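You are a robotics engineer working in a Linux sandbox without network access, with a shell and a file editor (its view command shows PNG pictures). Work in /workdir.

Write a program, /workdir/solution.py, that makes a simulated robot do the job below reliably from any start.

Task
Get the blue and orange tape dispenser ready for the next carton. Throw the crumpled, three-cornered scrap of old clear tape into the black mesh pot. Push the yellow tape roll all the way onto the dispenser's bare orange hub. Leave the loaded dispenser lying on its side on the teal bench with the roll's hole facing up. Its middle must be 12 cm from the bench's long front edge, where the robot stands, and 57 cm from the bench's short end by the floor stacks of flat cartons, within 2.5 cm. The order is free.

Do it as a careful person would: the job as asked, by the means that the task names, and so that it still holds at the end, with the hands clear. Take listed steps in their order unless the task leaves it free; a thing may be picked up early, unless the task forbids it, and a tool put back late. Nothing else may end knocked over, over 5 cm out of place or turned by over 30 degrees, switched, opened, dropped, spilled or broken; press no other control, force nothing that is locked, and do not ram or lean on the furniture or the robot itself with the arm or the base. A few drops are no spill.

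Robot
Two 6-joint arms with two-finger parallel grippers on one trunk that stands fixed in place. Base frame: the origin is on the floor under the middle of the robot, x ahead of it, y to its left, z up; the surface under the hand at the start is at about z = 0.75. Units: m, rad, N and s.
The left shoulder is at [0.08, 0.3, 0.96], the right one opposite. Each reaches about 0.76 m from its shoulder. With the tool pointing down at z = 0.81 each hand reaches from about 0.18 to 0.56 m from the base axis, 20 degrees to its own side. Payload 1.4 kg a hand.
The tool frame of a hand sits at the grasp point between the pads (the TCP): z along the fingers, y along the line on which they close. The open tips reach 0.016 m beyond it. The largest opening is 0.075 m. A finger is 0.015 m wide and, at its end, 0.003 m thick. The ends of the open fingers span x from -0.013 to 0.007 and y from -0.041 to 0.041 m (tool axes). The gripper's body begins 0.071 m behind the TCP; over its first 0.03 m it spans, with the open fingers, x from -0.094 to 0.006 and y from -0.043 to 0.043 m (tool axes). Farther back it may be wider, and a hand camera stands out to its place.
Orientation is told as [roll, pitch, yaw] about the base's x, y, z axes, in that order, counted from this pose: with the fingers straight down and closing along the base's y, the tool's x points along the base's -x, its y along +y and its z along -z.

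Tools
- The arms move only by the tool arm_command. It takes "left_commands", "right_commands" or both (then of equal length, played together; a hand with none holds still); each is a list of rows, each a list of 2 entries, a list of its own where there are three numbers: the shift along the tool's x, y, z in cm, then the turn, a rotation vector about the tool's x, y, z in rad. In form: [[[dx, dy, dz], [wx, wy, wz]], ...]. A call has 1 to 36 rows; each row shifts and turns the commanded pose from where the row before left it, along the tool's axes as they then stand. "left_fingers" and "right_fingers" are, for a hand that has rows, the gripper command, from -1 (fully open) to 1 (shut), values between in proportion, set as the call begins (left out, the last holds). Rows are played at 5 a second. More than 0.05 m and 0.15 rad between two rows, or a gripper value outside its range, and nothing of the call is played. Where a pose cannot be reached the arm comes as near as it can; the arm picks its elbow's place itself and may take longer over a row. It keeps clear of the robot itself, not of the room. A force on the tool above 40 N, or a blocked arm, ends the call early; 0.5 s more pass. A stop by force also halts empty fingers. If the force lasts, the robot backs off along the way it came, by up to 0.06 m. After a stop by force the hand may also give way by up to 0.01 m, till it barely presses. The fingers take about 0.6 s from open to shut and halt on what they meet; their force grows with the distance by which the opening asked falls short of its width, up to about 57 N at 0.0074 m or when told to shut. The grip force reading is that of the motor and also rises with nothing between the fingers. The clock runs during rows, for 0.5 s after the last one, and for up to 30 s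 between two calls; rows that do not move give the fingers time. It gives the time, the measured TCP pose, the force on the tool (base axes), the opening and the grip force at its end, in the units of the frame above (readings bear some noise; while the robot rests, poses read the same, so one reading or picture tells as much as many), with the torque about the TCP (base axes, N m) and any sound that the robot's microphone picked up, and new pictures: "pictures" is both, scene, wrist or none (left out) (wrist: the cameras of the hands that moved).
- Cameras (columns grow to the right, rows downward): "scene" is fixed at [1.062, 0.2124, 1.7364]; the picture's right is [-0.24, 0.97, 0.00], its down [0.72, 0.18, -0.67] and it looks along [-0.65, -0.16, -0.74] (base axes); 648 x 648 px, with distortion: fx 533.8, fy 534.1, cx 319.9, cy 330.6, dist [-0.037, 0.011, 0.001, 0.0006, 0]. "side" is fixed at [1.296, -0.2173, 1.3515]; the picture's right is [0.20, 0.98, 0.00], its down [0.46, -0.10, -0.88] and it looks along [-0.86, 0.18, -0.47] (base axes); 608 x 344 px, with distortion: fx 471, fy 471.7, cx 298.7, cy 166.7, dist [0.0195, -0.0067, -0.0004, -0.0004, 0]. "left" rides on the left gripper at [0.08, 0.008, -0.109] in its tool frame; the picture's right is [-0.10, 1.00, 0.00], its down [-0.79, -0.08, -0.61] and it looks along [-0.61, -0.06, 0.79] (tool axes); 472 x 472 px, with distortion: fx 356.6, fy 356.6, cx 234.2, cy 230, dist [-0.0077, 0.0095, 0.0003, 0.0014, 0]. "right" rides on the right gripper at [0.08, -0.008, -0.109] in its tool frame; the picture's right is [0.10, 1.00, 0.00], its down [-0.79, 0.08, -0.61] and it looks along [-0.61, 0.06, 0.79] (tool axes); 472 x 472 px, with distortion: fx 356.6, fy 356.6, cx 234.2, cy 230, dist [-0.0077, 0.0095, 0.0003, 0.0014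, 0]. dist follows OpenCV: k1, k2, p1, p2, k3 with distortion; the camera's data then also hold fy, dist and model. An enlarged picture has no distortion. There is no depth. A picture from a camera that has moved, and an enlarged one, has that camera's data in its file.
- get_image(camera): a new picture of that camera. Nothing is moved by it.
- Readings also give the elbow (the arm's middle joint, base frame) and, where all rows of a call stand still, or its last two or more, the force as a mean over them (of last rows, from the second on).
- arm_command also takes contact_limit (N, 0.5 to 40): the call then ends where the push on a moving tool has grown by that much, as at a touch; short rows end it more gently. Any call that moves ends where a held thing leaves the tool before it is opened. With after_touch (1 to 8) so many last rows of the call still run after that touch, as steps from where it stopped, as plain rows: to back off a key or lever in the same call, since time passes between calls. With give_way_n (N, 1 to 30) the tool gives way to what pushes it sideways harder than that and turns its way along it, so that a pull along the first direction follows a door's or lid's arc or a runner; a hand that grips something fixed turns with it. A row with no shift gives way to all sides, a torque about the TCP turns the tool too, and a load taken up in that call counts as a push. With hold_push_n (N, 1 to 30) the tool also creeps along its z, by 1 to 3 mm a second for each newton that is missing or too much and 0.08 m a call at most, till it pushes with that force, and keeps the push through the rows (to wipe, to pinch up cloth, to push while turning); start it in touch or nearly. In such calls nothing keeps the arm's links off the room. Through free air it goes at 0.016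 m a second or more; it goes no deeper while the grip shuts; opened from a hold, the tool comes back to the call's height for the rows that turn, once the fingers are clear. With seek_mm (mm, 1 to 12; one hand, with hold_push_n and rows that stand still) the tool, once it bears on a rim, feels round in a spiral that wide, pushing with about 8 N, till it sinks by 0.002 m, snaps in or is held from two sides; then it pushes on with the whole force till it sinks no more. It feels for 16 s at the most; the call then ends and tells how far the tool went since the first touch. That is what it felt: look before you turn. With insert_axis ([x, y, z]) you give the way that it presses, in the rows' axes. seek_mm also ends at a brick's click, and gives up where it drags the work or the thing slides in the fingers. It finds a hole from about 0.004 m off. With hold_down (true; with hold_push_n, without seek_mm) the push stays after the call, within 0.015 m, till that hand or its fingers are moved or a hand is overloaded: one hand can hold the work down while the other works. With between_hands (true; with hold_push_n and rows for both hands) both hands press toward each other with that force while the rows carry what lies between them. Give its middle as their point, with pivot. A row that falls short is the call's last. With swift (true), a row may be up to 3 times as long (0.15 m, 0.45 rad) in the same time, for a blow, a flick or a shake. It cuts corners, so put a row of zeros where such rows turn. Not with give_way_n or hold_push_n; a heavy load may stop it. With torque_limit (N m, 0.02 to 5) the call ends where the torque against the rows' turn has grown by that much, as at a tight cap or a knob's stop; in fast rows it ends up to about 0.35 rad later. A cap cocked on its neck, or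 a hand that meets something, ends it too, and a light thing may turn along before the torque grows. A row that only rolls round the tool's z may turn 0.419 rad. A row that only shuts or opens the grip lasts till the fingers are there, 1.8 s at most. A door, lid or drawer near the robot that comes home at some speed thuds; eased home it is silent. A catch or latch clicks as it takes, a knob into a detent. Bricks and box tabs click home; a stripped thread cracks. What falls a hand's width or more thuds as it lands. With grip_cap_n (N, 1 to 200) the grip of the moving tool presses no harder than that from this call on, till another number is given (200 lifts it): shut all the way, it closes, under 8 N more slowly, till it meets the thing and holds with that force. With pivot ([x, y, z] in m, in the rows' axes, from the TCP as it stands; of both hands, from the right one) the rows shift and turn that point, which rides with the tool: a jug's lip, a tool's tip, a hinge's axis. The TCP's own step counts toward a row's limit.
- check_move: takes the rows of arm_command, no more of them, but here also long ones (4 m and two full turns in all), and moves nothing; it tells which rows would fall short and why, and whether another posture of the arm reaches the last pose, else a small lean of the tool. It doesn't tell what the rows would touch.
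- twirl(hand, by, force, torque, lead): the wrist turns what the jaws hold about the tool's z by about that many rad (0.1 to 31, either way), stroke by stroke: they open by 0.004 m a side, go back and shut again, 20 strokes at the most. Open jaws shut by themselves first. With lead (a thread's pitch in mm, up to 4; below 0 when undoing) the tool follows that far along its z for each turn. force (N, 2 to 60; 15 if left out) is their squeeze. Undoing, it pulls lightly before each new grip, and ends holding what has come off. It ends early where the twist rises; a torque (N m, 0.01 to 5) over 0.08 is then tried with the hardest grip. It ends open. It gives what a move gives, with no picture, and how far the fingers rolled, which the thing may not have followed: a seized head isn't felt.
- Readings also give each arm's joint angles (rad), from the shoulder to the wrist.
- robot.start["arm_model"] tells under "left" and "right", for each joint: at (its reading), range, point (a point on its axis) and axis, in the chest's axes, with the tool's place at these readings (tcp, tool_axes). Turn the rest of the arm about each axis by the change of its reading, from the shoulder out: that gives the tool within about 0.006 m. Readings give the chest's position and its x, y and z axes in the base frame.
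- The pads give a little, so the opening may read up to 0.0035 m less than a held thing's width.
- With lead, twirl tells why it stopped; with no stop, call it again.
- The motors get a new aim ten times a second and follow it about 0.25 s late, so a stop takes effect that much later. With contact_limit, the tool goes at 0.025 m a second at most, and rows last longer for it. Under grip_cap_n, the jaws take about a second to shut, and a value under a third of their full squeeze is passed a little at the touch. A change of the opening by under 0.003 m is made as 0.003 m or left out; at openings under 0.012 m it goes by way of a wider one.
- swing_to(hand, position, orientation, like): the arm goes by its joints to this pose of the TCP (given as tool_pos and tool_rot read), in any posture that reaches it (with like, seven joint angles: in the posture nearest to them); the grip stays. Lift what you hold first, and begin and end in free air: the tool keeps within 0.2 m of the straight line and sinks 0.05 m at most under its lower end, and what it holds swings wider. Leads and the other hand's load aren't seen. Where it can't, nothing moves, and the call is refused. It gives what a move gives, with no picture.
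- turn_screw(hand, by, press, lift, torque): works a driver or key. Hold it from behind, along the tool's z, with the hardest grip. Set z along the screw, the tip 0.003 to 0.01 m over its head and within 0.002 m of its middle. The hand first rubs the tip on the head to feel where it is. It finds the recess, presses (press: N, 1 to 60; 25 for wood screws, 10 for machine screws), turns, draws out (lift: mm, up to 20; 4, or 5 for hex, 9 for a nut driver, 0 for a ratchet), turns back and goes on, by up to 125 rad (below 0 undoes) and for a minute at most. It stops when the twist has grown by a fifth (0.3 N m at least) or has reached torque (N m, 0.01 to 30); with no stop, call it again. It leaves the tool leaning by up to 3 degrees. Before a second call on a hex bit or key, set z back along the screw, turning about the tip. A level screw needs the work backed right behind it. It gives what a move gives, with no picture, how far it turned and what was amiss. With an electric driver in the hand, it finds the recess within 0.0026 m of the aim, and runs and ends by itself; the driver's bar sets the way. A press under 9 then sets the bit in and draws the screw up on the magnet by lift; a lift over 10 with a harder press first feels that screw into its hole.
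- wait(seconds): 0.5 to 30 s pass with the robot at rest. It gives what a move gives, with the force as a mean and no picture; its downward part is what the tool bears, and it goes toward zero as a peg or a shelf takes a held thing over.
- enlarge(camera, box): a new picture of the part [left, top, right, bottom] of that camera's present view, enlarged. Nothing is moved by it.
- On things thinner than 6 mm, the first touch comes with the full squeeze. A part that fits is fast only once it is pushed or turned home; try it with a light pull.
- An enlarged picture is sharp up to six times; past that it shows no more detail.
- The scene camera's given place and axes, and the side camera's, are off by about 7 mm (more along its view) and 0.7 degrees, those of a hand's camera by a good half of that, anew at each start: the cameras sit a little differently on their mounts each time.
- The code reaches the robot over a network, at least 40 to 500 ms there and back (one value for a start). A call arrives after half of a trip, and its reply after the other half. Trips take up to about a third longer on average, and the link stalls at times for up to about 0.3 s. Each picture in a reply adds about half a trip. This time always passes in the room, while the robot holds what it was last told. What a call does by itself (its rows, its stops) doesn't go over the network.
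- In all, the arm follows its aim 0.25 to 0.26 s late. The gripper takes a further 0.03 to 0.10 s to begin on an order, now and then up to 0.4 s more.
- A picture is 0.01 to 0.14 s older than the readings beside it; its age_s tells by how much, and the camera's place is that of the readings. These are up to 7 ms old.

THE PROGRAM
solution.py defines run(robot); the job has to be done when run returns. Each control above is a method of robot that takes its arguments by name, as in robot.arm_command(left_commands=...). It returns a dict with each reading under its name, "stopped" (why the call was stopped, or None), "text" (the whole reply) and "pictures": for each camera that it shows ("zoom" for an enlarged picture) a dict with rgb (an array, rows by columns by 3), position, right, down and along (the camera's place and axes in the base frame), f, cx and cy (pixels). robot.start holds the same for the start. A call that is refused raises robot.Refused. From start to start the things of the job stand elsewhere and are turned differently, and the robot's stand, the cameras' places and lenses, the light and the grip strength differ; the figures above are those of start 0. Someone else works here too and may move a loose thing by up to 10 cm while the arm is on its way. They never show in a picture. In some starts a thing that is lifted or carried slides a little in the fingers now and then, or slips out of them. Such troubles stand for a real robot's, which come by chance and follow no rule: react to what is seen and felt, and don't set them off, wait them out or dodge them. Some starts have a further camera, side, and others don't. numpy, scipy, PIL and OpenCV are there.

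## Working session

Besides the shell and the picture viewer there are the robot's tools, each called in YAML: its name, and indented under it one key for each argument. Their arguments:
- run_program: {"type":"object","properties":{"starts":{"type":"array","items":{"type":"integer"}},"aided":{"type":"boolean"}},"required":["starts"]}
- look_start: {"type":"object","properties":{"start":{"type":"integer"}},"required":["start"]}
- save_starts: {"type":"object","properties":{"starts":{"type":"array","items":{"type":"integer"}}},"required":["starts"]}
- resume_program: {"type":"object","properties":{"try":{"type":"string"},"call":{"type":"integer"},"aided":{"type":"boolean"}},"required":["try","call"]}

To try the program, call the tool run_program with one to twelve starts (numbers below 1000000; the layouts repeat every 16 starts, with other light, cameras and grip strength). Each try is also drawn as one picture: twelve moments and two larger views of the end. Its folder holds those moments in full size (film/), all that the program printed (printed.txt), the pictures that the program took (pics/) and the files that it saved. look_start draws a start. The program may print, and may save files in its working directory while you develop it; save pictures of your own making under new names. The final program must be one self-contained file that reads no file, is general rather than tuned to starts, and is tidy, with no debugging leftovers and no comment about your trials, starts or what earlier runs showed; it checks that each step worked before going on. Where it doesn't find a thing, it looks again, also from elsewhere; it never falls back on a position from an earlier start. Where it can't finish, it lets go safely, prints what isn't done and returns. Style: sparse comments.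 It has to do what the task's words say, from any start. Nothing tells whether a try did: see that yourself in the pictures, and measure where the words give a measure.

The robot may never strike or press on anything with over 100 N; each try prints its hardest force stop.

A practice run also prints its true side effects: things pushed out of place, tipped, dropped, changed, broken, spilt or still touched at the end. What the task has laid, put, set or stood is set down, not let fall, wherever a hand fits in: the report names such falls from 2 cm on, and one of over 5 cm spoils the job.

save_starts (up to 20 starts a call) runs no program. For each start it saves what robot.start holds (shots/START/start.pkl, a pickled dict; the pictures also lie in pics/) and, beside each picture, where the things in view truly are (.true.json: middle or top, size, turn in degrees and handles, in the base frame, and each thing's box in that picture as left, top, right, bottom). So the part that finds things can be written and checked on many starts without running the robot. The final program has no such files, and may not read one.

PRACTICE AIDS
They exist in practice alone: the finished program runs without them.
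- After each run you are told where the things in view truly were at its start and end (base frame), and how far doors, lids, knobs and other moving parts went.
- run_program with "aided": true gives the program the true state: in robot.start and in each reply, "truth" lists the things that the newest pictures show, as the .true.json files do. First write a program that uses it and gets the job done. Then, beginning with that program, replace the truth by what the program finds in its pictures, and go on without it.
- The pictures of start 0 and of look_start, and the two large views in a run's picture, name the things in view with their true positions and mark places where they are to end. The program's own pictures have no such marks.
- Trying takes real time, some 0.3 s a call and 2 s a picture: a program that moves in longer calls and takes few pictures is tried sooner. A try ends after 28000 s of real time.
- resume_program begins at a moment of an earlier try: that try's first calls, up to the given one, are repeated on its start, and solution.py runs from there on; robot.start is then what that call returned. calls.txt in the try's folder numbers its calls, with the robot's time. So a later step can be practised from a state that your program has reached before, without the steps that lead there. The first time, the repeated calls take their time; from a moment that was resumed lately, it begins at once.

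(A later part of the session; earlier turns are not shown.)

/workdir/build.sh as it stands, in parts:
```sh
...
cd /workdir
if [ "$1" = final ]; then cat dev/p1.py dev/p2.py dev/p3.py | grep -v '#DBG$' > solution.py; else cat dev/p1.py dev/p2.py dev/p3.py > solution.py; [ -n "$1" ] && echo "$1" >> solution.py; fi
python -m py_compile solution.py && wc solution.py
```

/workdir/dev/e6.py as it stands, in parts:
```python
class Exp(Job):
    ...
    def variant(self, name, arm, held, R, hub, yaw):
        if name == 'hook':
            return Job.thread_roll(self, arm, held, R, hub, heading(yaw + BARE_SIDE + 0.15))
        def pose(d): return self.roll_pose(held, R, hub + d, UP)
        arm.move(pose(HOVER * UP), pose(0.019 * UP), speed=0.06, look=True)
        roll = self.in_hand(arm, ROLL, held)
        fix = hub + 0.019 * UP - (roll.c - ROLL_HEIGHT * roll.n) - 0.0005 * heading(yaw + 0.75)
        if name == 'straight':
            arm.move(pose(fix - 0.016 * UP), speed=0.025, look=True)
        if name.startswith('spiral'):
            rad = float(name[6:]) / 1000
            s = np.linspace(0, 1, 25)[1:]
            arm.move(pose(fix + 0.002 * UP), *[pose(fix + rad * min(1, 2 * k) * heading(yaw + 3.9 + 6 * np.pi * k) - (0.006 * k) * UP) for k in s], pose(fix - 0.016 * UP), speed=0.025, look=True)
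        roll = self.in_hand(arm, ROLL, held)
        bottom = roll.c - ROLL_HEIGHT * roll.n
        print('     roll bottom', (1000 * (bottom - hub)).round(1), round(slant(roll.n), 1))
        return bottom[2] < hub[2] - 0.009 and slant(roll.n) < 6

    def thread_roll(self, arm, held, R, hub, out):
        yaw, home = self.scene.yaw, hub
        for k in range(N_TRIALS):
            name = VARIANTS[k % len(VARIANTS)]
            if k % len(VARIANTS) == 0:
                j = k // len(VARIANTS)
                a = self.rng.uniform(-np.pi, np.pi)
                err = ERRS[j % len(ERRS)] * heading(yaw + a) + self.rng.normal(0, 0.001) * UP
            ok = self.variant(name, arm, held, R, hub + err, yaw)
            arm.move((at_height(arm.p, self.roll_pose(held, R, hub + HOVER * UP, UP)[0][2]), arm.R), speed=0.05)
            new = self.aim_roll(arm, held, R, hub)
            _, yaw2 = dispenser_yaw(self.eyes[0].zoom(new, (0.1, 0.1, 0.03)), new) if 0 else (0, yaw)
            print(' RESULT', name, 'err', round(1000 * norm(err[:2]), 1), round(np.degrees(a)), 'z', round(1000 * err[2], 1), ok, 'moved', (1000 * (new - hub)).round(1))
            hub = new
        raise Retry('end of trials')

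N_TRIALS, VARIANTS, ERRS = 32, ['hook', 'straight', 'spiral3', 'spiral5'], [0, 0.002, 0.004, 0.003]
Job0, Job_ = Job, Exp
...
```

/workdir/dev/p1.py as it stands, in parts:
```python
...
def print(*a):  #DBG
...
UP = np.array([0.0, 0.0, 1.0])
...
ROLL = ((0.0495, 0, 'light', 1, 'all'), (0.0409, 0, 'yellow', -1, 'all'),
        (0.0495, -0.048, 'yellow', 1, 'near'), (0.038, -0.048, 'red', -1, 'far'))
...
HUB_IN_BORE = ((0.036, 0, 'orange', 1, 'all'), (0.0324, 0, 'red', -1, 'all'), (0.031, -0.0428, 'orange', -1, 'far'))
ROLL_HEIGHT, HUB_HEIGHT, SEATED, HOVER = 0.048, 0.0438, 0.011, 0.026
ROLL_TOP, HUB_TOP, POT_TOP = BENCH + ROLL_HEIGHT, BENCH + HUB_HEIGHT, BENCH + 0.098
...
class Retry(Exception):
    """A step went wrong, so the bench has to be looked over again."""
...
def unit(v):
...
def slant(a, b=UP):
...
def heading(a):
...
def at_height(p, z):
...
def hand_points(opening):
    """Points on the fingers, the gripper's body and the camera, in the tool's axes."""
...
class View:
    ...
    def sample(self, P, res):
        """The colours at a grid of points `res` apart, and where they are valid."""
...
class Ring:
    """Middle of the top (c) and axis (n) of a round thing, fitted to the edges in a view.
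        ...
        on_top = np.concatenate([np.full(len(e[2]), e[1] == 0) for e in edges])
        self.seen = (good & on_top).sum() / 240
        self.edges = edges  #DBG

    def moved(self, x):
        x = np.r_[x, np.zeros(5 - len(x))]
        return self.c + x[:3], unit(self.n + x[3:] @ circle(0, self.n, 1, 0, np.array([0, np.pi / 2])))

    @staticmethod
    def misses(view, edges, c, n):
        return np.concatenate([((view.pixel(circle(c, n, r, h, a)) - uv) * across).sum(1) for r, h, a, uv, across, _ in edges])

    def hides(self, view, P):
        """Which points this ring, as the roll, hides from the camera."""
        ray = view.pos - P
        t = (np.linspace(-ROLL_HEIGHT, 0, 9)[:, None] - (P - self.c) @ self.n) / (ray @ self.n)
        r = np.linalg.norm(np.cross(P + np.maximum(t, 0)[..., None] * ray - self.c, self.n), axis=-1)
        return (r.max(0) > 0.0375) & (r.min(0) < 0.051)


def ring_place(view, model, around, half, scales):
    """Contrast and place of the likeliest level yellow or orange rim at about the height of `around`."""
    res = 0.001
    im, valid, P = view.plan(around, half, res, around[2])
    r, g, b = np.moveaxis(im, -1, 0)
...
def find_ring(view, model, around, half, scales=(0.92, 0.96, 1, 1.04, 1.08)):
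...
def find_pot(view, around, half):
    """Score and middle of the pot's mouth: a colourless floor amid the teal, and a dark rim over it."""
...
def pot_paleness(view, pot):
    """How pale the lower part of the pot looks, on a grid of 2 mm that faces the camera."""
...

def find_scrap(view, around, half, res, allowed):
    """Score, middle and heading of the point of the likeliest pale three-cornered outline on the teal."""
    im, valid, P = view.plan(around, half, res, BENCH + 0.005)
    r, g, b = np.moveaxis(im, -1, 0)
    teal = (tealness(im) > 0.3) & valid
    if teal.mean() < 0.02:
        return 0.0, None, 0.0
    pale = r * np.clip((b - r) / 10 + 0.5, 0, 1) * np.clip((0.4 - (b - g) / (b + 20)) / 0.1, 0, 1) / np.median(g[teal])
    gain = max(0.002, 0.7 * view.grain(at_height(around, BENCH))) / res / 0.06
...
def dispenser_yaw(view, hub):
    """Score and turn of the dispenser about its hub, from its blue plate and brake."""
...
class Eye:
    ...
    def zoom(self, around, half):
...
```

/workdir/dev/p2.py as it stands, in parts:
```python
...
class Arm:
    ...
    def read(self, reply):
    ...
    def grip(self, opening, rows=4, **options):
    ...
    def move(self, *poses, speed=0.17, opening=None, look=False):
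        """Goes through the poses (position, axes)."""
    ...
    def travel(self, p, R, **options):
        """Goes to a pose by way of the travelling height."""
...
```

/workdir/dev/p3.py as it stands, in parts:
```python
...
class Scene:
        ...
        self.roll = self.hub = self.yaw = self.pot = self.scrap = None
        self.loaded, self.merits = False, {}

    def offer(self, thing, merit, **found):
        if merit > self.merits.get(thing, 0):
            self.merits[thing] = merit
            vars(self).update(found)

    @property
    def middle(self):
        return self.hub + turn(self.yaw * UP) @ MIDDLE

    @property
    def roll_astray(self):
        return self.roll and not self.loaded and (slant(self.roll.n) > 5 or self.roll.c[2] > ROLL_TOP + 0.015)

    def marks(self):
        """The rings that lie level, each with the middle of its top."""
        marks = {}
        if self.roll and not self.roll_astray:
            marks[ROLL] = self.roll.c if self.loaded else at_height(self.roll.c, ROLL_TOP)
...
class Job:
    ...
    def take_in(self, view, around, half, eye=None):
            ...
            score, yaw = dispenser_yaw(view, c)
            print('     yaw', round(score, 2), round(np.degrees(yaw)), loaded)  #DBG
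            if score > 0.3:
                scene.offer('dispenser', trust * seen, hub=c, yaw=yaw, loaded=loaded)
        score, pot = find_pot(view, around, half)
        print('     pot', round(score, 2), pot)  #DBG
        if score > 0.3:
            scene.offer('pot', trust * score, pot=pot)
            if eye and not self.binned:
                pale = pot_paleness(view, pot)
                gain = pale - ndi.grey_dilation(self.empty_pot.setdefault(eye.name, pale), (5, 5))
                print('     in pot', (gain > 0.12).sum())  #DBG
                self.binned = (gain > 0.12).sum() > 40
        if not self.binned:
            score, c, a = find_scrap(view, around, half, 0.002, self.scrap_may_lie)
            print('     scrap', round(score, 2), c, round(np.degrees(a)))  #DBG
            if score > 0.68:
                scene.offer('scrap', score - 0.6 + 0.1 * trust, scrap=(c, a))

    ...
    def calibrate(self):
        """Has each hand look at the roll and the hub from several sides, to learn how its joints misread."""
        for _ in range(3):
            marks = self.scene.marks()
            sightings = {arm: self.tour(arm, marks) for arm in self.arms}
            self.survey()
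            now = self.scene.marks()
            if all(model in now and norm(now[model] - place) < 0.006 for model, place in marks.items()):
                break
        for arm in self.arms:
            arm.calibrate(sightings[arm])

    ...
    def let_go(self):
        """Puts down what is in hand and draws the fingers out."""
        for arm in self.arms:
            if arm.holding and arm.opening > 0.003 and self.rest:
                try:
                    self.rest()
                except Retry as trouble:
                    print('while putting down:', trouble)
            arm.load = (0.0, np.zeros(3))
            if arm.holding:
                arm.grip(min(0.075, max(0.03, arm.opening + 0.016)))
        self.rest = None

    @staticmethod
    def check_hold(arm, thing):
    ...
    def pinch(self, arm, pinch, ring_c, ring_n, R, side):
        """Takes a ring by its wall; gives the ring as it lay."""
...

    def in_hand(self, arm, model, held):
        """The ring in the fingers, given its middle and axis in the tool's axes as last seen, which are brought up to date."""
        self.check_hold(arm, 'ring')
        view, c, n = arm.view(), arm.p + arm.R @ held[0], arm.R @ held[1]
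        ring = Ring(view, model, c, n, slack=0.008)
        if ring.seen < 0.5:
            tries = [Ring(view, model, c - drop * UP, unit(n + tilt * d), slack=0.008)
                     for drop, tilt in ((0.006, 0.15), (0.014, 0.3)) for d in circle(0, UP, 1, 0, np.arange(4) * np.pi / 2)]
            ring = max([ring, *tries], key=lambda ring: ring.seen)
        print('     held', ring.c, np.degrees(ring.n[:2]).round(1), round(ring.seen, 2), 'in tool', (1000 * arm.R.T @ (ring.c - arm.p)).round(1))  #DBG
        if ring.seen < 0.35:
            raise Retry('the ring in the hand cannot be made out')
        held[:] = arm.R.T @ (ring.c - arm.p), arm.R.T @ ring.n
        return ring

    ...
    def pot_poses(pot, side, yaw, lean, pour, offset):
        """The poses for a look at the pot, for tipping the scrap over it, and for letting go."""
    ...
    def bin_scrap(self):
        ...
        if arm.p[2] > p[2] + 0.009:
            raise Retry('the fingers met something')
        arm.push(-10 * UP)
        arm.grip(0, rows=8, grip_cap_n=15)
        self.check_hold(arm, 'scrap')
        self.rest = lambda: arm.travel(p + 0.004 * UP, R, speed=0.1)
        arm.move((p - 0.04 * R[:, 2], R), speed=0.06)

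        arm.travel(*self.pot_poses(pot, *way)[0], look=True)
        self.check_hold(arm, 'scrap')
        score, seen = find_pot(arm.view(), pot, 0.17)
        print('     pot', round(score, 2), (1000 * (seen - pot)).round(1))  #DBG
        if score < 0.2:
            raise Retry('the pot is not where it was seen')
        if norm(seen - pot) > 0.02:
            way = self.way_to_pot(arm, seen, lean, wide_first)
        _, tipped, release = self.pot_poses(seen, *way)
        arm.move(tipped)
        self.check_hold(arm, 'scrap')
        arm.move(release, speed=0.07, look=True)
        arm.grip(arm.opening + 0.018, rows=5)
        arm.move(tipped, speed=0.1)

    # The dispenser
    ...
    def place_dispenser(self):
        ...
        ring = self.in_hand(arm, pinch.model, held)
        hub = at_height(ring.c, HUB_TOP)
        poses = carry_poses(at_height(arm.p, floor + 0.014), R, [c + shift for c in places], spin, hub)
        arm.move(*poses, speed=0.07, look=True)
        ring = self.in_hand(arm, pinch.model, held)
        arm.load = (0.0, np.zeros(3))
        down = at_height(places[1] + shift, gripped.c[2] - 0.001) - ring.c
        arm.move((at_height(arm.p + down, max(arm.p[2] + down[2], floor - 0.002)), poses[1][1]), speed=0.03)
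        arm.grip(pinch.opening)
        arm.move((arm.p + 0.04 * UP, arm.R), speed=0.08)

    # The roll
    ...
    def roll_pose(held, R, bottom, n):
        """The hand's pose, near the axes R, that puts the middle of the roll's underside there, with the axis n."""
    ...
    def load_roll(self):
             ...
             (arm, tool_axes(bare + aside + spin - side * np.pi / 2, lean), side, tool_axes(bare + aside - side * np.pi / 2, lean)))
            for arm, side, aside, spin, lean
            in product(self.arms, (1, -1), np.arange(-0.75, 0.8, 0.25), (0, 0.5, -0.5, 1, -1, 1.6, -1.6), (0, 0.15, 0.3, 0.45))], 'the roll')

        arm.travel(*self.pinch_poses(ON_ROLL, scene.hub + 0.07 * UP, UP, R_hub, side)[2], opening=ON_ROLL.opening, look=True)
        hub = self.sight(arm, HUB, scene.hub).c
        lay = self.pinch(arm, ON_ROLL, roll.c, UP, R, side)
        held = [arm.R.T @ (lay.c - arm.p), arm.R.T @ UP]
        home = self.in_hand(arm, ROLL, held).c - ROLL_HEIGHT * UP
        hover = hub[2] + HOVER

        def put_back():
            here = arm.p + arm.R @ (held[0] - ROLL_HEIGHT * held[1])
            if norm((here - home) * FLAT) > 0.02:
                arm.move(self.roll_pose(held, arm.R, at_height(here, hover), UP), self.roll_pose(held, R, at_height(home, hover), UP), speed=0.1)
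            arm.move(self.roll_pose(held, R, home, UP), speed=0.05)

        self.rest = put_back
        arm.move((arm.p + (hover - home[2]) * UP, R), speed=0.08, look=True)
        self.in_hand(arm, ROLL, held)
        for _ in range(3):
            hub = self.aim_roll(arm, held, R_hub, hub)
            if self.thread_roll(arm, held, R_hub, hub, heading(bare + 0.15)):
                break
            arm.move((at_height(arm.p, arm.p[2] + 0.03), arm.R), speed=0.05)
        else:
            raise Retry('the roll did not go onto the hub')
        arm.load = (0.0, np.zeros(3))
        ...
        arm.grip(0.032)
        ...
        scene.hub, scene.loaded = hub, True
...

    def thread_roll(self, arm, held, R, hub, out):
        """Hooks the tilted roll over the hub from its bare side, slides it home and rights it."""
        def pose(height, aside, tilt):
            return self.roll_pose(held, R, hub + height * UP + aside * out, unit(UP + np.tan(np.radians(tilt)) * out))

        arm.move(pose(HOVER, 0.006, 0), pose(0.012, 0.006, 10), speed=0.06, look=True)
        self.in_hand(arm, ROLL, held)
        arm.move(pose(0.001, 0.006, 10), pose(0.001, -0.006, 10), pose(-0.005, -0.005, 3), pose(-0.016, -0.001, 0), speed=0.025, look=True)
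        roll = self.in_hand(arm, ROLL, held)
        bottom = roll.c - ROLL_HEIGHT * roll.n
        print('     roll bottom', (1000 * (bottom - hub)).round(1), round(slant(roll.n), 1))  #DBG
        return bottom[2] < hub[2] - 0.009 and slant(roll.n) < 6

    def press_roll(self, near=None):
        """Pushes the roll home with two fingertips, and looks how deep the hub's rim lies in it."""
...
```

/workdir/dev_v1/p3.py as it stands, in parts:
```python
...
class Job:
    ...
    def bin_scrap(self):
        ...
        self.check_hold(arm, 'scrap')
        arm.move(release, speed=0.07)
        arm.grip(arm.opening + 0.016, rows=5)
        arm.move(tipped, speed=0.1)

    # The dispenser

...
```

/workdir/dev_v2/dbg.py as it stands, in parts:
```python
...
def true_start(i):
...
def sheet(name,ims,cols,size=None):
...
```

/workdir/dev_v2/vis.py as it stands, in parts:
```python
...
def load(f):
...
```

```bash
cd /workdir && python - <<'E'
def sub(f,a,b):
    s=open(f).read(); assert s.count(a)==1,(f,a,s.count(a)); open(f,'w').write(s.replace(a,b))
p1,p2,p3='dev/p1.py','dev/p2.py','dev/p3.py'
sub(p3,"(gain > 0.12).sum() > 40","(gain > 0.12).sum() > 25")
e='dev/e6.py'
s=open(e).read()
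a=s.index("        if name == 'hook':"); b=s.index("        roll = self.in_hand(arm, ROLL, held)\n        bottom")
s=s[:a]+'''        ang, T, H = {'A': (-49, 10, 0.001), 'B': (-75, 14, 0.003), 'C': (-95, 14, 0.003), 'D': (-75, 10, 0.001)}[name]
        out = heading(yaw + np.radians(ang))
        def pose(height, aside, tilt):
            return self.roll_pose(held, R, hub + height * UP + aside * out, unit(UP + np.tan(np.radians(tilt)) * out))
        arm.move(pose(HOVER, 0.006, 0), pose(0.014, 0.006, T), speed=0.06, look=True)
        roll = self.in_hand(arm, ROLL, held)
        H += np.clip(hub[2] + 0.014 - (roll.c - ROLL_HEIGHT * roll.n)[2], -0.004, 0.004)
        arm.move(pose(H, 0.006, T), pose(H, -0.005, T), pose(H - 0.006, -0.003, 3), pose(H - 0.017, -0.001, 0), speed=0.025, look=True)
'''+s[b:]
s=s.replace("32, ['hook', 'straight', 'spiral3', 'spiral5'], [0, 0.002, 0.004, 0.003]","36, 'ABCD', [0, 0.003, 0.005]")
s=s.replace("_, yaw2 = dispenser_yaw(self.eyes[0].zoom(new, (0.1, 0.1, 0.03)), new) if 0 else (0, yaw)","""if k % 4 == 3:
                T = {t['name']: t for t in arm.reply.get('truth') or [] if 'centre' in t}
                if 'tape dispenser' in T: yaw = np.radians(T['tape dispenser']['yaw']); print('  yaw', np.degrees(yaw))""")
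open(e,'w').write(s)
E
./build.sh && cat dev/e6.py >> solution.py && python -m py_compile solution.py
```

```text
 1283  8405 63897 solution.py
```

run_program:
  starts: [1,15,101,102,100]
  aided: true

```text
start 1: the program ran to its end; ended at 602 s after 204 calls; force stops 0; side effects: none; picture: runs/017_start1/film.png
truly, at the start (base frame, m): crumpled tape scrap middle [0.384, -0.057, 0.755], turned -164.0 degrees; pen pot top [0.43, -0.284, 0.754], turned 39.0 degrees; tape hub middle [0.517, 0.01, 0.773], turned to -0.1 degrees (shut 0.0, open 360.0); tape dispenser middle [0.528, -0.015, 0.78], turned 118.0 degrees; teal bench mat top [0.43, 0.07, 0.75], turned -90.0 degrees; pen pot middle [0.43, -0.284, 0.799], turned 39.0 degrees; marker pen middle [0.5, 0.4, 0.759], turned -90.0 degrees; new tape roll middle [0.45, 0.15, 0.774], turned -90.0 degrees; sleeve offcut middle [0.605, -0.41, 0.751], turned -90.0 degrees; sleeve offcut middle [0.63, -0.339, 0.747], turned -90.0 degrees; sleeve offcut middle [0.632, -0.348, 0.75], turned -89.0 degrees; sleeve offcut middle [0.635, -0.296, 0.747], turned -90.0 degrees; sleeve offcut middle [0.649, -0.395, 0.747], turned -90.0 degrees; sleeve offcut middle [0.671, -0.294, 0.747], turned -90.0 degrees; sleeve snippet middle [0.608, 0.486, 0.751], turned -90.0 degrees; tape brake middle [0.476, -0.012, 0.78], turned to -0.0 degrees (shut 0.0, open 7.0)
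truly, at the end (base frame, m): crumpled tape scrap middle [0.431, -0.28, 0.771], turned -19.0 degrees; pen pot top [0.43, -0.284, 0.754], turned 39.0 degrees; tape hub middle [0.335, 0.024, 0.773], turned to 41.5 degrees (shut 0.0, open 360.0); tape dispenser middle [0.354, 0.006, 0.78], turned 141.0 degrees; teal bench mat top [0.43, 0.07, 0.75], turned -90.0 degrees; pen pot middle [0.43, -0.284, 0.799], turned 39.0 degrees; marker pen middle [0.5, 0.4, 0.759], turned -90.0 degrees; sleeve snippet middle [0.608, 0.486, 0.751], turned -90.0 degrees; sleeve offcut middle [0.605, -0.41, 0.751], turned -90.0 degrees; new tape roll middle [0.448, 0.153, 0.774], turned -94.0 degrees
truly, parts that move: tape hub turns from 0 (shut) to 360 (open) degrees: -0.1 at the start, -12.1 to 41.6 on the way, 41.5 at the end; tape brake turns from 0 (shut) to 7 (open) degrees: -0 at the start, -0 to -0 on the way, -0 at the end; pressure roller turns from 0 (shut) to 360 (open) degrees: 0 at the start, -0.4 to 0 on the way, -0.4 at the end
Retry('end of trials')

start 15: the program ran to its end; ended at 542 s after 204 calls; force stops 0; side effects: none; picture: runs/017_start15/film.png
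truly, at the start (base frame, m): crumpled tape scrap middle [0.339, -0.092, 0.755], turned 96.0 degrees; pen pot top [0.498, -0.168, 0.754], turned -78.0 degrees; tape hub middle [0.415, 0.056, 0.773], turned to -0.1 degrees (shut 0.0, open 360.0); tape dispenser middle [0.426, 0.031, 0.78], turned 118.0 degrees; teal bench mat top [0.38, 0.12, 0.75], turned -90.0 degrees; new tape roll middle [0.4, 0.2, 0.774], turned -90.0 degrees; pen pot middle [0.498, -0.168, 0.799], turned -78.0 degrees; marker pen middle [0.45, 0.45, 0.759], turned -90.0 degrees; sleeve offcut middle [0.555, -0.36, 0.751], turned -90.0 degrees; sleeve offcut middle [0.582, -0.298, 0.75], turned -89.0 degrees; sleeve offcut middle [0.58, -0.289, 0.747], turned -90.0 degrees; sleeve offcut middle [0.585, -0.246, 0.747], turned -90.0 degrees; sleeve offcut middle [0.599, -0.345, 0.747], turned -90.0 degrees; sleeve offcut middle [0.621, -0.244, 0.747], turned -90.0 degrees; tape brake middle [0.374, 0.034, 0.78], turned to -0.0 degrees (shut 0.0, open 7.0); sleeve snippet middle [0.558, 0.536, 0.751], turned -90.0 degrees
truly, at the end (base frame, m): crumpled tape scrap middle [0.498, -0.169, 0.78], turned 163.0 degrees; pen pot top [0.498, -0.168, 0.754], turned -78.0 degrees; tape hub middle [0.283, 0.024, 0.773], turned to -1.5 degrees (shut 0.0, open 360.0); tape dispenser middle [0.31, 0.023, 0.78], turned -179.0 degrees; teal bench mat top [0.38, 0.12, 0.75], turned -90.0 degrees; marker pen middle [0.45, 0.45, 0.759], turned -90.0 degrees; new tape roll middle [0.404, 0.202, 0.774], turned -90.0 degrees; sleeve snippet middle [0.558, 0.536, 0.751], turned -90.0 degrees; sleeve offcut middle [0.555, -0.36, 0.751], turned -90.0 degrees
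truly, parts that move: tape hub turns from 0 (shut) to 360 (open) degrees: -0.1 at the start, -1.5 to 22.5 on the way, -1.5 at the end; tape brake turns from 0 (shut) to 7 (open) degrees: -0 at the start, -0 to -0 on the way, -0 at the end; pressure roller turns from 0 (shut) to 360 (open) degrees: 0 at the start, -0.4 to 0 on the way, -0.4 at the end
Retry('end of trials')

start 101: the program ran to its end; ended at 515 s after 204 calls; force stops 0; side effects: none; picture: runs/017_start101/film.png
truly, at the start (base frame, m): crumpled tape scrap middle [0.243, -0.209, 0.755], turned -67.0 degrees; pen pot top [0.374, -0.239, 0.754], turned 117.0 degrees; tape hub middle [0.491, 0.065, 0.773], turned to -0.0 degrees (shut 0.0, open 360.0); tape dispenser middle [0.503, 0.041, 0.78], turned 120.0 degrees; teal bench mat top [0.38, 0.12, 0.75], turned -90.0 degrees; pen pot middle [0.374, -0.239, 0.799], turned 117.0 degrees; new tape roll middle [0.4, 0.2, 0.774], turned -90.0 degrees; marker pen middle [0.45, 0.45, 0.759], turned -90.0 degrees; sleeve offcut middle [0.555, -0.36, 0.751], turned -90.0 degrees; sleeve offcut middle [0.582, -0.298, 0.75], turned -89.0 degrees; sleeve offcut middle [0.58, -0.289, 0.747], turned -90.0 degrees; sleeve offcut middle [0.585, -0.246, 0.747], turned -90.0 degrees; sleeve offcut middle [0.599, -0.345, 0.747], turned -90.0 degrees; sleeve offcut middle [0.621, -0.244, 0.747], turned -90.0 degrees; tape brake middle [0.452, 0.041, 0.78], turned to -0.0 degrees (shut 0.0, open 7.0); sleeve snippet middle [0.558, 0.536, 0.751], turned -90.0 degrees
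truly, at the end (base frame, m): crumpled tape scrap middle [0.378, -0.234, 0.781], turned -158.0 degrees; pen pot top [0.374, -0.239, 0.754], turned 117.0 degrees; tape hub middle [0.302, 0.043, 0.773], turned to -1.2 degrees (shut 0.0, open 360.0); tape dispenser middle [0.325, 0.028, 0.78], turned 151.0 degrees; teal bench mat top [0.38, 0.12, 0.75], turned -90.0 degrees; marker pen middle [0.45, 0.45, 0.759], turned -90.0 degrees; pen pot middle [0.374, -0.239, 0.799], turned 117.0 degrees; new tape roll middle [0.4, 0.2, 0.774], turned -90.0 degrees; sleeve snippet middle [0.558, 0.536, 0.751], turned -90.0 degrees; sleeve offcut middle [0.555, -0.36, 0.751], turned -90.0 degrees; sleeve offcut middle [0.599, -0.345, 0.747], turned -90.0 degrees; sleeve offcut middle [0.582, -0.298, 0.75], turned -89.0 degrees; sleeve offcut middle [0.58, -0.289, 0.747], turned -90.0 degrees
truly, parts that move: tape hub turns from 0 (shut) to 360 (open) degrees: -0 at the start, -19.3 to 20.6 on the way, -1.2 at the end; tape brake turns from 0 (shut) to 7 (open) degrees: -0 at the start, -0 to -0 on the way, -0 at the end; pressure roller turns from 0 (shut) to 360 (open) degrees: 0 at the start, 0 to 0 on the way, -0 at the end
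Retry('end of trials')

start 102: the program ran to its end; ended at 500 s after 205 calls; force stops 0; side effects: none; picture: runs/017_start102/film.png
truly, at the start (base frame, m): crumpled tape scrap middle [0.368, -0.251, 0.755], turned -49.0 degrees; pen pot top [0.522, -0.236, 0.754], turned -142.0 degrees; tape hub middle [0.437, -0.03, 0.773], turned to -0.1 degrees (shut 0.0, open 360.0); tape dispenser middle [0.448, -0.055, 0.78], turned 118.0 degrees; teal bench mat top [0.43, 0.02, 0.75], turned -90.0 degrees; pen pot middle [0.522, -0.236, 0.799], turned -142.0 degrees; marker pen middle [0.5, 0.35, 0.759], turned -90.0 degrees; new tape roll middle [0.45, 0.1, 0.774], turned -90.0 degrees; pressure roller middle [0.503, -0.083, 0.78], turned to 0.0 degrees (shut 0.0, open 360.0); tape brake middle [0.396, -0.052, 0.78], turned to -0.0 degrees (shut 0.0, open 7.0); sleeve offcut middle [0.635, -0.346, 0.747], turned -90.0 degrees; sleeve offcut middle [0.63, -0.389, 0.747], turned -90.0 degrees; sleeve snippet middle [0.608, 0.436, 0.751], turned -90.0 degrees; sleeve offcut middle [0.632, -0.398, 0.75], turned -89.0 degrees; sleeve offcut middle [0.605, -0.46, 0.751], turned -90.0 degrees; sleeve offcut middle [0.671, -0.344, 0.747], turned -90.0 degrees
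truly, at the end (base frame, m): crumpled tape scrap middle [0.521, -0.235, 0.772], turned -110.0 degrees; pen pot top [0.522, -0.236, 0.754], turned -142.0 degrees; tape hub middle [0.374, -0.004, 0.773], turned to 51.6 degrees (shut 0.0, open 360.0); tape dispenser middle [0.377, -0.031, 0.78], turned 100.0 degrees; teal bench mat top [0.43, 0.02, 0.75], turned -90.0 degrees; marker pen middle [0.5, 0.35, 0.759], turned -90.0 degrees; pen pot middle [0.522, -0.236, 0.799], turned -142.0 degrees; sleeve offcut middle [0.605, -0.46, 0.751], turned -90.0 degrees; sleeve snippet middle [0.608, 0.436, 0.751], turned -90.0 degrees
truly, parts that move: tape hub turns from 0 (shut) to 360 (open) degrees: -0.1 at the start, -2.4 to 59.1 on the way, 51.6 at the end; pressure roller turns from 0 (shut) to 360 (open) degrees: 0 at the start, -0.3 to 0 on the way, -0.1 at the end; tape brake turns from 0 (shut) to 7 (open) degrees: -0 at the start, -0 to -0 on the way, -0 at the end
Retry('end of trials')

start 100: the program ran to its end; ended at 569 s after 204 calls; force stops 0; side effects: none; picture: runs/017_start100/film.png
truly, at the start (base frame, m): crumpled tape scrap middle [0.306, 0.021, 0.755], turned 15.0 degrees; pen pot top [0.485, -0.169, 0.754], turned -56.0 degrees; tape hub middle [0.443, 0.049, 0.773], turned to -0.1 degrees (shut 0.0, open 360.0); tape dispenser middle [0.454, 0.024, 0.78], turned 118.0 degrees; teal bench mat top [0.43, 0.12, 0.75], turned -90.0 degrees; new tape roll middle [0.45, 0.2, 0.774], turned -90.0 degrees; pen pot middle [0.485, -0.169, 0.799], turned -56.0 degrees; marker pen middle [0.5, 0.45, 0.759], turned -90.0 degrees; sleeve offcut middle [0.605, -0.36, 0.751], turned -90.0 degrees; sleeve offcut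 middle [0.632, -0.298, 0.75], turned -89.0 degrees; sleeve offcut middle [0.63, -0.289, 0.747], turned -90.0 degrees; sleeve offcut middle [0.635, -0.246, 0.747], turned -90.0 degrees; sleeve offcut middle [0.649, -0.345, 0.747], turned -90.0 degrees; tape brake middle [0.402, 0.027, 0.78], turned to -0.0 degrees (shut 0.0, open 7.0); sleeve offcut middle [0.671, -0.244, 0.747], turned -90.0 degrees; pressure roller middle [0.509, -0.004, 0.78], turned to 0.0 degrees (shut 0.0, open 360.0)
truly, at the end (base frame, m): crumpled tape scrap middle [0.478, -0.169, 0.781], turned -32.0 degrees; pen pot top [0.485, -0.169, 0.754], turned -56.0 degrees; tape hub middle [0.323, 0.063, 0.773], turned to 58.1 degrees (shut 0.0, open 360.0); tape dispenser middle [0.346, 0.049, 0.78], turned 151.0 degrees; teal bench mat top [0.43, 0.12, 0.75], turned -90.0 degrees; marker pen middle [0.5, 0.45, 0.759], turned -90.0 degrees; new tape roll middle [0.447, 0.202, 0.774], turned -96.0 degrees; pen pot middle [0.485, -0.169, 0.799], turned -56.0 degrees; sleeve offcut middle [0.605, -0.36, 0.751], turned -90.0 degrees
truly, parts that move: tape hub turns from 0 (shut) to 360 (open) degrees: -0.1 at the start, -7.1 to 58.1 on the way, 58.1 at the end; tape brake turns from 0 (shut) to 7 (open) degrees: -0 at the start, -0 to -0 on the way, -0 at the end; pressure roller turns from 0 (shut) to 360 (open) degrees: 0 at the start, 0 to 0.2 on the way, 0.2 at the end
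Retry('end of trials')
```

```bash
cd /workdir && python t7.py 017; grep -h -E "^     pot .*\[.*\]$|in pot" runs/017_start*/dbg.txt | grep -v -E "0.848|in pot 0" | tr '\n' ';'
```

```text
runs/017_start1/dbg.txt
  err  0.0 dir -149 z  0.3 | A        OK   z  -13 mv 2.0 | B        OK   z  -14 mv 0.9 | C        OK   z  -16 mv 2.0 | D        OK   z  -16 mv 1.2
  err  3.0 dir   58 z  0.2 | A        OK   z  -15 mv 1.6 | B        OK   z  -17 mv 2.7 | C        OK   z  -14 mv 3.3 | D        OK   z  -19 mv 1.4
  err  5.0 dir  106 z -0.1 | A        OK   z  -15 mv 4.1 | B        OK   z  -14 mv 5.1 | C        OK   z  -14 mv 3.4 | D        OK   z  -16 mv 5.4
  err  0.0 dir   -7 z  0.1 | A        OK   z  -15 mv 1.0 | B        OK   z  -15 mv 1.3 | C        OK   z  -14 mv 0.9 | D        OK   z  -16 mv 0.2
  err  3.0 dir   79 z  0.3 | A        OK   z  -17 mv 2.2 | B        OK   z  -13 mv 3.0 | C        fail z   -2 mv 6.2 | D        OK   z  -15 mv 1.6
  err  5.0 dir  -99 z  0.7 | A        fail z   -2 mv 1.6 | B        fail z   -2 mv 0.2 | C        fail z   -2 mv 0.5 | D        OK   z  -17 mv 4.5
  err  0.0 dir  -72 z -0.2 | A        OK   z  -16 mv 2.6 | B        OK   z  -10 mv 0.8 | C        OK   z  -15 mv 3.0 | D        OK   z  -16 mv 2.8
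  err  3.0 dir  122 z  0.4 | A        OK   z  -16 mv 0.7 | B        OK   z  -12 mv 1.9 | C        OK   z  -14 mv 1.3 | D        OK   z  -15 mv 1.7
  err  5.0 dir  -95 z -0.1 | A        fail z   -2 mv 2.9 | B        fail z   -2 mv 1.2 | C        fail z   -2 mv 1.1 | D        fail z   -2 mv 1.1
runs/017_start100/dbg.txt
  err  0.0 dir -105 z -1.8 | A        OK   z  -15 mv 2.0 | B        OK   z  -13 mv 1.2 | C        OK   z  -14 mv 2.2 | D        OK   z  -17 mv 2.9
  err  3.0 dir  -30 z  0.0 | A        OK   z  -19 mv 2.1 | B        OK   z  -13 mv 2.6 | C        OK   z  -12 mv 1.7 | D        OK   z  -14 mv 3.9
  err  5.0 dir  -95 z -1.1 | A        OK   z  -16 mv 1.7 | B        OK   z  -15 mv 3.1 | C        OK   z  -10 mv 2.1 | D        fail z   -2 mv 4.2
  err  0.0 dir  -83 z -1.2 | A        OK   z  -14 mv 1.1 | B        OK   z  -14 mv 2.4 | C        OK   z  -13 mv 1.4 | D        OK   z  -17 mv 1.9
  err  3.0 dir -169 z  1.7 | A        OK   z  -16 mv 2.4 | B        OK   z  -13 mv 1.5 | C        OK   z  -13 mv 0.6 | D        OK   z  -17 mv 1.1
  err  5.0 dir -164 z -0.2 | A        OK   z  -17 mv 3.0 | B        fail z   -1 mv 2.8 | C        fail z   -2 mv 2.7 | D        OK   z  -18 mv 2.2
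  err  0.0 dir   34 z  0.2 | A        OK   z  -16 mv 0.2 | B        OK   z  -12 mv 0.5 | C        OK   z  -13 mv 0.7 | D        OK   z  -14 mv 2.4
  err  3.0 dir -164 z  1.0 | A        OK   z  -15 mv 0.8 | B        fail z   -2 mv 2.4 | C        fail z   -3 mv 2.1 | D        OK   z  -15 mv 0.7
  err  5.0 dir  153 z  0.2 | A        OK   z  -18 mv 2.9 | B        OK   z  -14 mv 3.3 | C        fail z   -2 mv 4.4 | D        OK   z  -16 mv 3.7
runs/017_start101/dbg.txt
  err  0.0 dir   23 z -0.3 | A        OK   z  -16 mv 3.3 | B        OK   z  -15 mv 3.0 | C        OK   z  -13 mv 2.6 | D        OK   z  -16 mv 2.3
  err  3.0 dir  110 z  0.8 | A        OK   z  -17 mv 5.1 | B        OK   z  -13 mv 5.5 | C        OK   z  -13 mv 5.3 | D        OK   z  -17 mv 3.2
  err  5.0 dir  -20 z  0.7 | A        OK   z  -15 mv 2.1 | B        OK   z  -14 mv 2.2 | C        OK   z  -14 mv 4.3 | D        OK   z  -16 mv 1.3
  err  0.0 dir   95 z  0.5 | A        OK   z  -17 mv 2.2 | B        OK   z  -15 mv 1.8 | C        OK   z  -12 mv 2.1 | D        OK   z  -16 mv 2.5
  err  3.0 dir -158 z  0.2 | A        OK   z  -16 mv 2.3 | B        OK   z  -15 mv 3.7 | C        fail z   -2 mv 1.9 | D        OK   z  -17 mv 2.8
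  err  5.0 dir -146 z -0.4 | A        OK   z  -15 mv 5.1 | B        fail z   -2 mv 3.4 | C        fail z   10 mv 9.0 | D        OK   z  -14 mv 8.3
  err  0.0 dir   85 z -1.0 | A        OK   z  -16 mv 0.6 | B        OK   z  -15 mv 2.0 | C        OK   z  -14 mv 0.9 | D        OK   z  -16 mv 0.4
  err  3.0 dir   94 z -0.3 | A        OK   z  -16 mv 3.1 | B        OK   z  -13 mv 1.9 | C        OK   z  -12 mv 2.8 | D        OK   z  -16 mv 2.1
  err  5.0 dir  -75 z  0.4 | A        OK   z  -17 mv 3.9 | B        fail z   -3 mv 0.4 | C        OK   z  -13 mv 2.3 | D        OK   z  -16 mv 4.5
runs/017_start102/dbg.txt
  err  0.0 dir -163 z -1.1 | A        OK   z  -13 mv 0.4 | B        OK   z  -11 mv 1.6 | C        OK   z  -14 mv 1.2 | D        OK   z  -17 mv 1.5
  err  3.0 dir  150 z -1.5 | A        OK   z  -16 mv 0.9 | B        OK   z  -13 mv 0.8 | C        OK   z  -16 mv 1.0 | D        OK   z  -13 mv 1.3
  err  5.0 dir  -94 z  0.7 | A        fail z   -2 mv 1.4 | B        fail z   -2 mv 1.9 | C        fail z   -1 mv 0.9 | D        OK   z  -14 mv 5.5
  err  0.0 dir  117 z  0.1 | A        OK   z  -11 mv 3.0 | B        OK   z  -14 mv 1.4 | C        OK   z  -14 mv 1.0 | D        OK   z  -18 mv 1.2
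  err  3.0 dir  -25 z -1.1 | A        fail z   -1 mv 3.5 | B        OK   z  -13 mv 2.2 | C        OK   z  -16 mv 2.3 | D        OK   z  -16 mv 3.8
  err  5.0 dir -180 z  0.0 | A        OK   z  -15 mv 3.1 | B        OK   z  -16 mv 1.1 | C        OK   z  -16 mv 1.8 | D        OK   z  -17 mv 2.4
  err  0.0 dir    7 z  2.5 | A        OK   z  -16 mv 1.0 | B        fail z   -2 mv 1.1 | C        fail z   -2 mv 3.2 | D        OK   z  -18 mv 2.0
  err  3.0 dir -129 z  1.0 | A        OK   z  -16 mv 3.0 | B        OK   z  -15 mv 1.4 | C        fail z   -2 mv 0.6 | D        OK   z  -18 mv 2.1
  err  5.0 dir  -55 z  0.6 | A        fail z   -3 mv 1.3 | B        fail z   -1 mv 0.9 | C        fail z   -1 mv 1.6 | D        fail z    0 mv 0.7
runs/017_start15/dbg.txt
  err  0.0 dir  -88 z  0.9 | A        OK   z  -16 mv 3.5 | B        OK   z  -13 mv 2.0 | C        OK   z  -12 mv 2.2 | D        OK   z  -14 mv 2.4
  err  3.0 dir -135 z -0.4 | A        OK   z  -17 mv 2.2 | B        OK   z  -14 mv 1.4 | C        OK   z  -13 mv 0.8 | D        fail z   -2 mv 2.7
  err  5.0 dir  162 z  1.6 | A        OK   z  -17 mv 5.0 | B        fail z   -3 mv 5.9 | C        fail z   -2 mv 5.7 | D        OK   z  -20 mv 2.9
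  err  0.0 dir  -57 z -0.3 | A        OK   z  -17 mv 1.3 | B        OK   z  -14 mv 1.8 | C        OK   z  -15 mv 1.7 | D        OK   z  -16 mv 1.4
  err  3.0 dir -177 z  1.3 | A        OK   z  -15 mv 1.8 | B        OK   z  -15 mv 2.9 | C        OK   z  -10 mv 2.4 | D        OK   z  -17 mv 3.1
  err  5.0 dir   56 z  0.2 | A        OK   z  -18 mv 5.6 | B        OK   z  -14 mv 3.3 | C        OK   z  -16 mv 3.6 | D        OK   z  -17 mv 3.5
  err  0.0 dir  158 z -0.6 | A        OK   z  -15 mv 0.8 | B        OK   z  -14 mv 0.8 | C        OK   z  -15 mv 1.0 | D        OK   z  -16 mv 0.1
  err  3.0 dir  107 z  1.1 | A        OK   z  -16 mv 0.7 | B        OK   z  -14 mv 1.4 | C        OK   z  -14 mv 3.0 | D        OK   z  -15 mv 0.6
  err  5.0 dir   70 z -1.7 | A        OK   z  -16 mv 3.3 | B        OK   z  -12 mv 1.9 | C        OK   z  -14 mv 3.6 | D        OK   z  -16 mv 2.2
     pot 0.73 [ 0. -4.  0.];     in pot 65;     pot 0.47 [-12.  -8.   0.];     in pot 26;     pot 0.65 [  2. -10.   0.];     in pot 273;     pot 0.6 [-2.  0.  0.];     in pot 233;     pot 0.44 [0. 4. 0.];     in pot 3;     in pot 60;
```

```bash
cd /workdir && cat > t6.py <<'E'
for f in 'p1 p2 p3 dbg'.split(): exec(open(f'dev/{f}.py').read())
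import glob,re
print=builtins.print
out=[]
for run,s in (('017',100),('017',15),('017',1),('016',1),('016',15),('016',2)):
    pot=at_height(true_start(s%16)['pen pot']['centre'],POT_TOP)
    fs=sorted(glob.glob(f'runs/{run}_start{s}/pics/*zoom.png'))
    ref={}; o=[]
    for k,f in enumerate(fs[4:8]):
        v=load(f); sc,c=find_pot(v,pot,0.05)
        pale=pot_paleness(v,c); gain=pale-ndi.grey_dilation(ref.setdefault(k%2,pale),(5,5))
        if k<2: continue
        o.append((round(sc,2),int((gain>0.12).sum()),int((gain>0.08).sum()),int((gain>0.05).sum())))
        middle=at_height(c,0.8); d=unit(middle-v.pos); r=unit(np.cross(d,UP)); u=np.cross(d,r); x=np.arange(-0.075,0.075,0.15/472)[:472]
        im,_=v.sample(middle+x[None,:,None]*r+x[:,None,None]*u,0.0003); out.append(np.uint8(im))
    print(run,s,o)
sheet('v/a.png',out,6,(260,260))
E
python t6.py
```

```text
017 100 [(0.66, 27, 50, 87), (0.67, 71, 80, 90)]
017 15 [(0.68, 5, 10, 26), (0.58, 58, 91, 122)]
017 1 [(0.5, 68, 82, 99), (0.47, 58, 73, 93)]
016 1 [(0.52, 56, 78, 92), (0.48, 135, 150, 163)]
016 15 [(0.68, 86, 112, 171), (0.59, 178, 233, 265)]
016 2 [(0.4, 127, 165, 192), (0.69, 5, 21, 44)]
```

View /workdir/v/a.png

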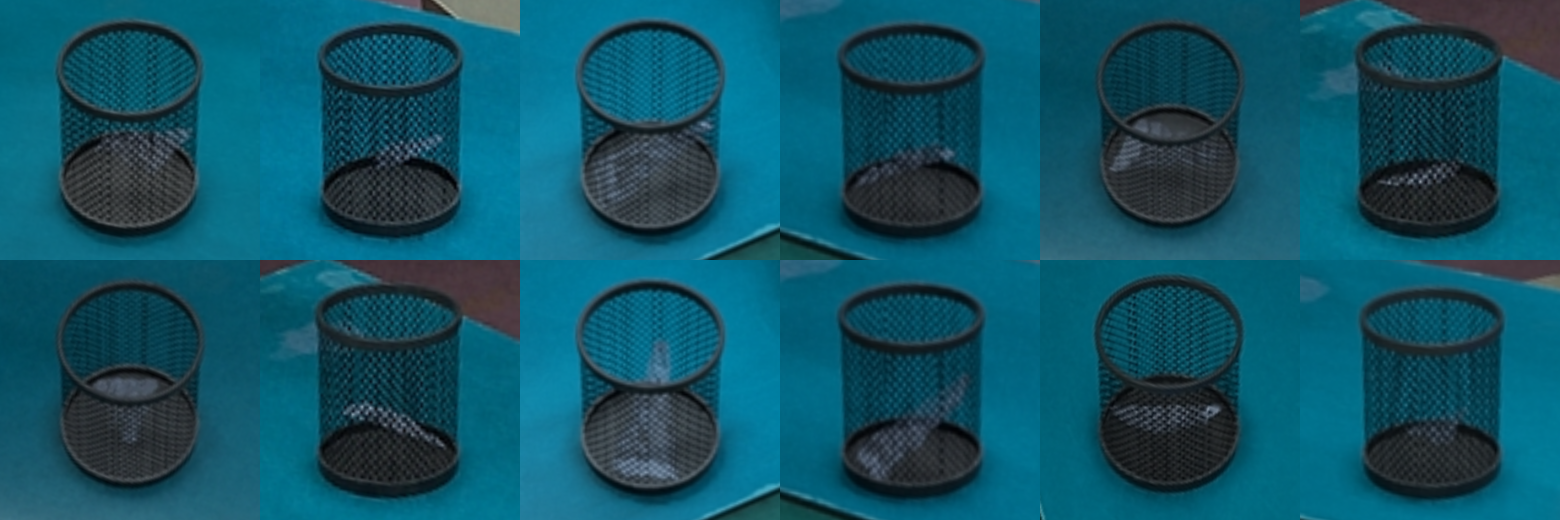

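```bash
cd /workdir && python - <<'E'
def sub(f,a,b):
    s=open(f).read(); assert s.count(a)==1,(f,a,s.count(a)); open(f,'w').write(s.replace(a,b))
p1,p2,p3='dev/p1.py','dev/p2.py','dev/p3.py'
sub(p3,'''            if eye and not self.binned:
                pale = pot_paleness(view, pot)
                gain = pale - ndi.grey_dilation(self.empty_pot.setdefault(eye.name, pale), (5, 5))
                print('     in pot', (gain > 0.12).sum())  #DBG
                self.binned = (gain > 0.12).sum() > 25
''','''            if eye:
                pale = pot_paleness(view, pot)
                self.binned |= filled(pale, self.empty_pot.setdefault(eye.name, pale))
''')
sub(p1,'''def find_scrap(''','''def filled(pale, empty):
    """Whether the pot looks paler inside than it did when empty."""
    gain = pale - ndi.grey_dilation(empty, (5, 5))
    print('     in pot', (gain > 0.08).sum())  #DBG
    return (gain > 0.08).sum() > 35


def find_scrap(''')
sub(p3,'''        arm.travel(*self.pot_poses(pot, *way)[0], look=True)
        self.check_hold(arm, 'scrap')
        score, seen = find_pot(arm.view(), pot, 0.17)
''','''        look = self.pot_poses(pot, *way)[0]
        arm.travel(*look, look=True)
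        self.check_hold(arm, 'scrap')
        view = arm.view()
        score, seen = find_pot(view, pot, 0.17)
''')
sub(p3,'''        arm.move(release, speed=0.07, look=True)
        arm.grip(arm.opening + 0.018, rows=5)
        arm.move(tipped, speed=0.1)
''','''        arm.move(release, speed=0.07)
        arm.grip(arm.opening + 0.018, rows=5)
        arm.move(tipped, look, speed=0.12, look=True)
        self.binned = filled(pot_paleness(arm.view(), seen), pot_paleness(view, seen))
''')
s=open(p3).read()
a=s.index("    def thread_roll("); b=s.index("    def press_roll(")
s=s[:a]+'''    def thread_roll(self, arm, held, R, hub, out):
        """Hooks the tilted roll over the hub from its bare side, slides it home and rights it."""
        def pose(height, aside, tilt):
            return self.roll_pose(held, R, hub + height * UP + aside * out, unit(UP + np.tan(np.radians(tilt)) * out))

        arm.move(pose(HOVER, 0.006, 0), pose(0.014, 0.006, 10), speed=0.06, look=True)
        low = np.clip(hub[2] + 0.015 - self.in_hand(arm, ROLL, held).bottom[2], -0.003, 0.005)
        arm.move(pose(low, 0.006, 10), pose(low, -0.0065, 10), pose(low - 0.006, -0.004, 3), pose(low - 0.017, -0.001, 0),
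                 speed=0.025, look=True)
        roll = self.in_hand(arm, ROLL, held)
        print('     roll bottom', (1000 * (roll.bottom - hub)).round(1), round(slant(roll.n), 1), 'hub inside', Ring(arm.view(), HUB_IN_BORE, at_height(roll.bottom, hub[2]), slack=0.004, free=2, hidden=roll.hides).seen)  #DBG
        return roll.bottom[2] < hub[2] - 0.008 and slant(roll.n) < 6

'''+s[b:]
open(p3,'w').write(s)
sub(p1,'''    def hides(self, view, P):''','''    @property
    def bottom(self):
        return self.c - ROLL_HEIGHT * self.n

    def hides(self, view, P):''')
sub(p3,"heading(bare + 0.15)","heading(bare - 0.2)")
sub(p3,"        for _ in range(3):\n            hub = self.aim_roll","        for _ in range(4):\n            hub = self.aim_roll")
sub(p3,"            arm.move((at_height(arm.p, arm.p[2] + 0.03), arm.R), speed=0.05)\n","            arm.move(self.roll_pose(held, R_hub, at_height(hub, hover), UP), speed=0.05)\n")
sub(p3,"home = self.in_hand(arm, ROLL, held).c - ROLL_HEIGHT * UP","home = self.in_hand(arm, ROLL, held).bottom")
sub(p3,'''        arm.load = (0.0, np.zeros(3))
        arm.move(self.roll_pose(held, R_hub, hub - 0.034 * UP, UP), speed=0.035)
        arm.grip(0.032)
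        arm.move((arm.p + 0.04 * UP, arm.R), speed=0.08)
        scene.hub, scene.loaded = hub, True
''','''
        # The fingertips stay over the hub's rim, as one could wedge between hub and roll.
        arm.load = (0.0, np.zeros(3))
        room = min(arm.p + hand_points(arm.opening) @ arm.R.T, key=lambda point: point[2])[2] - hub[2] - 0.004
        arm.move((arm.p - np.clip(room, 0, 0.02) * UP, arm.R), speed=0.035)
        self.release(arm, ROLL, held, 0.032)
        scene.hub, scene.loaded = hub, True
''')
sub(p3,'''        arm.grip(pinch.opening)
        arm.move((arm.p + 0.04 * UP, arm.R), speed=0.08)
''','''        self.release(arm, pinch.model, held, pinch.opening)
''')
sub(p3,'''    def in_hand(self, arm, model, held):''','''    @staticmethod
    def release(arm, model, held, opening):
        """Opens and draws the fingers out of a ring, making sure that it stays behind."""
        p, R = arm.p, arm.R
        c = p + R @ held[0]
        for sway in (0, 0.005, -0.005):
            arm.grip(opening + 2 * abs(sway))
            arm.move((p + sway * R[:, 1], R), (p + sway * R[:, 1] + 0.03 * UP, R), speed=0.07, look=True)
            ring = find_ring(arm.view(), model, c + 0.01 * UP, 0.09, np.arange(0.84, 1.17, 0.04))
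            print('     left behind', ring and (1000 * (ring.c - c)).round(1))  #DBG
            if not ring or ring.c[2] < c[2] + 0.012:
                return
            arm.move((p, R), speed=0.04)
        raise Retry('a thing hangs on the fingers')

    def in_hand(self, arm, model, held):''')
E
./build.sh
```

```text
 1311  8581 65247 solution.py
```

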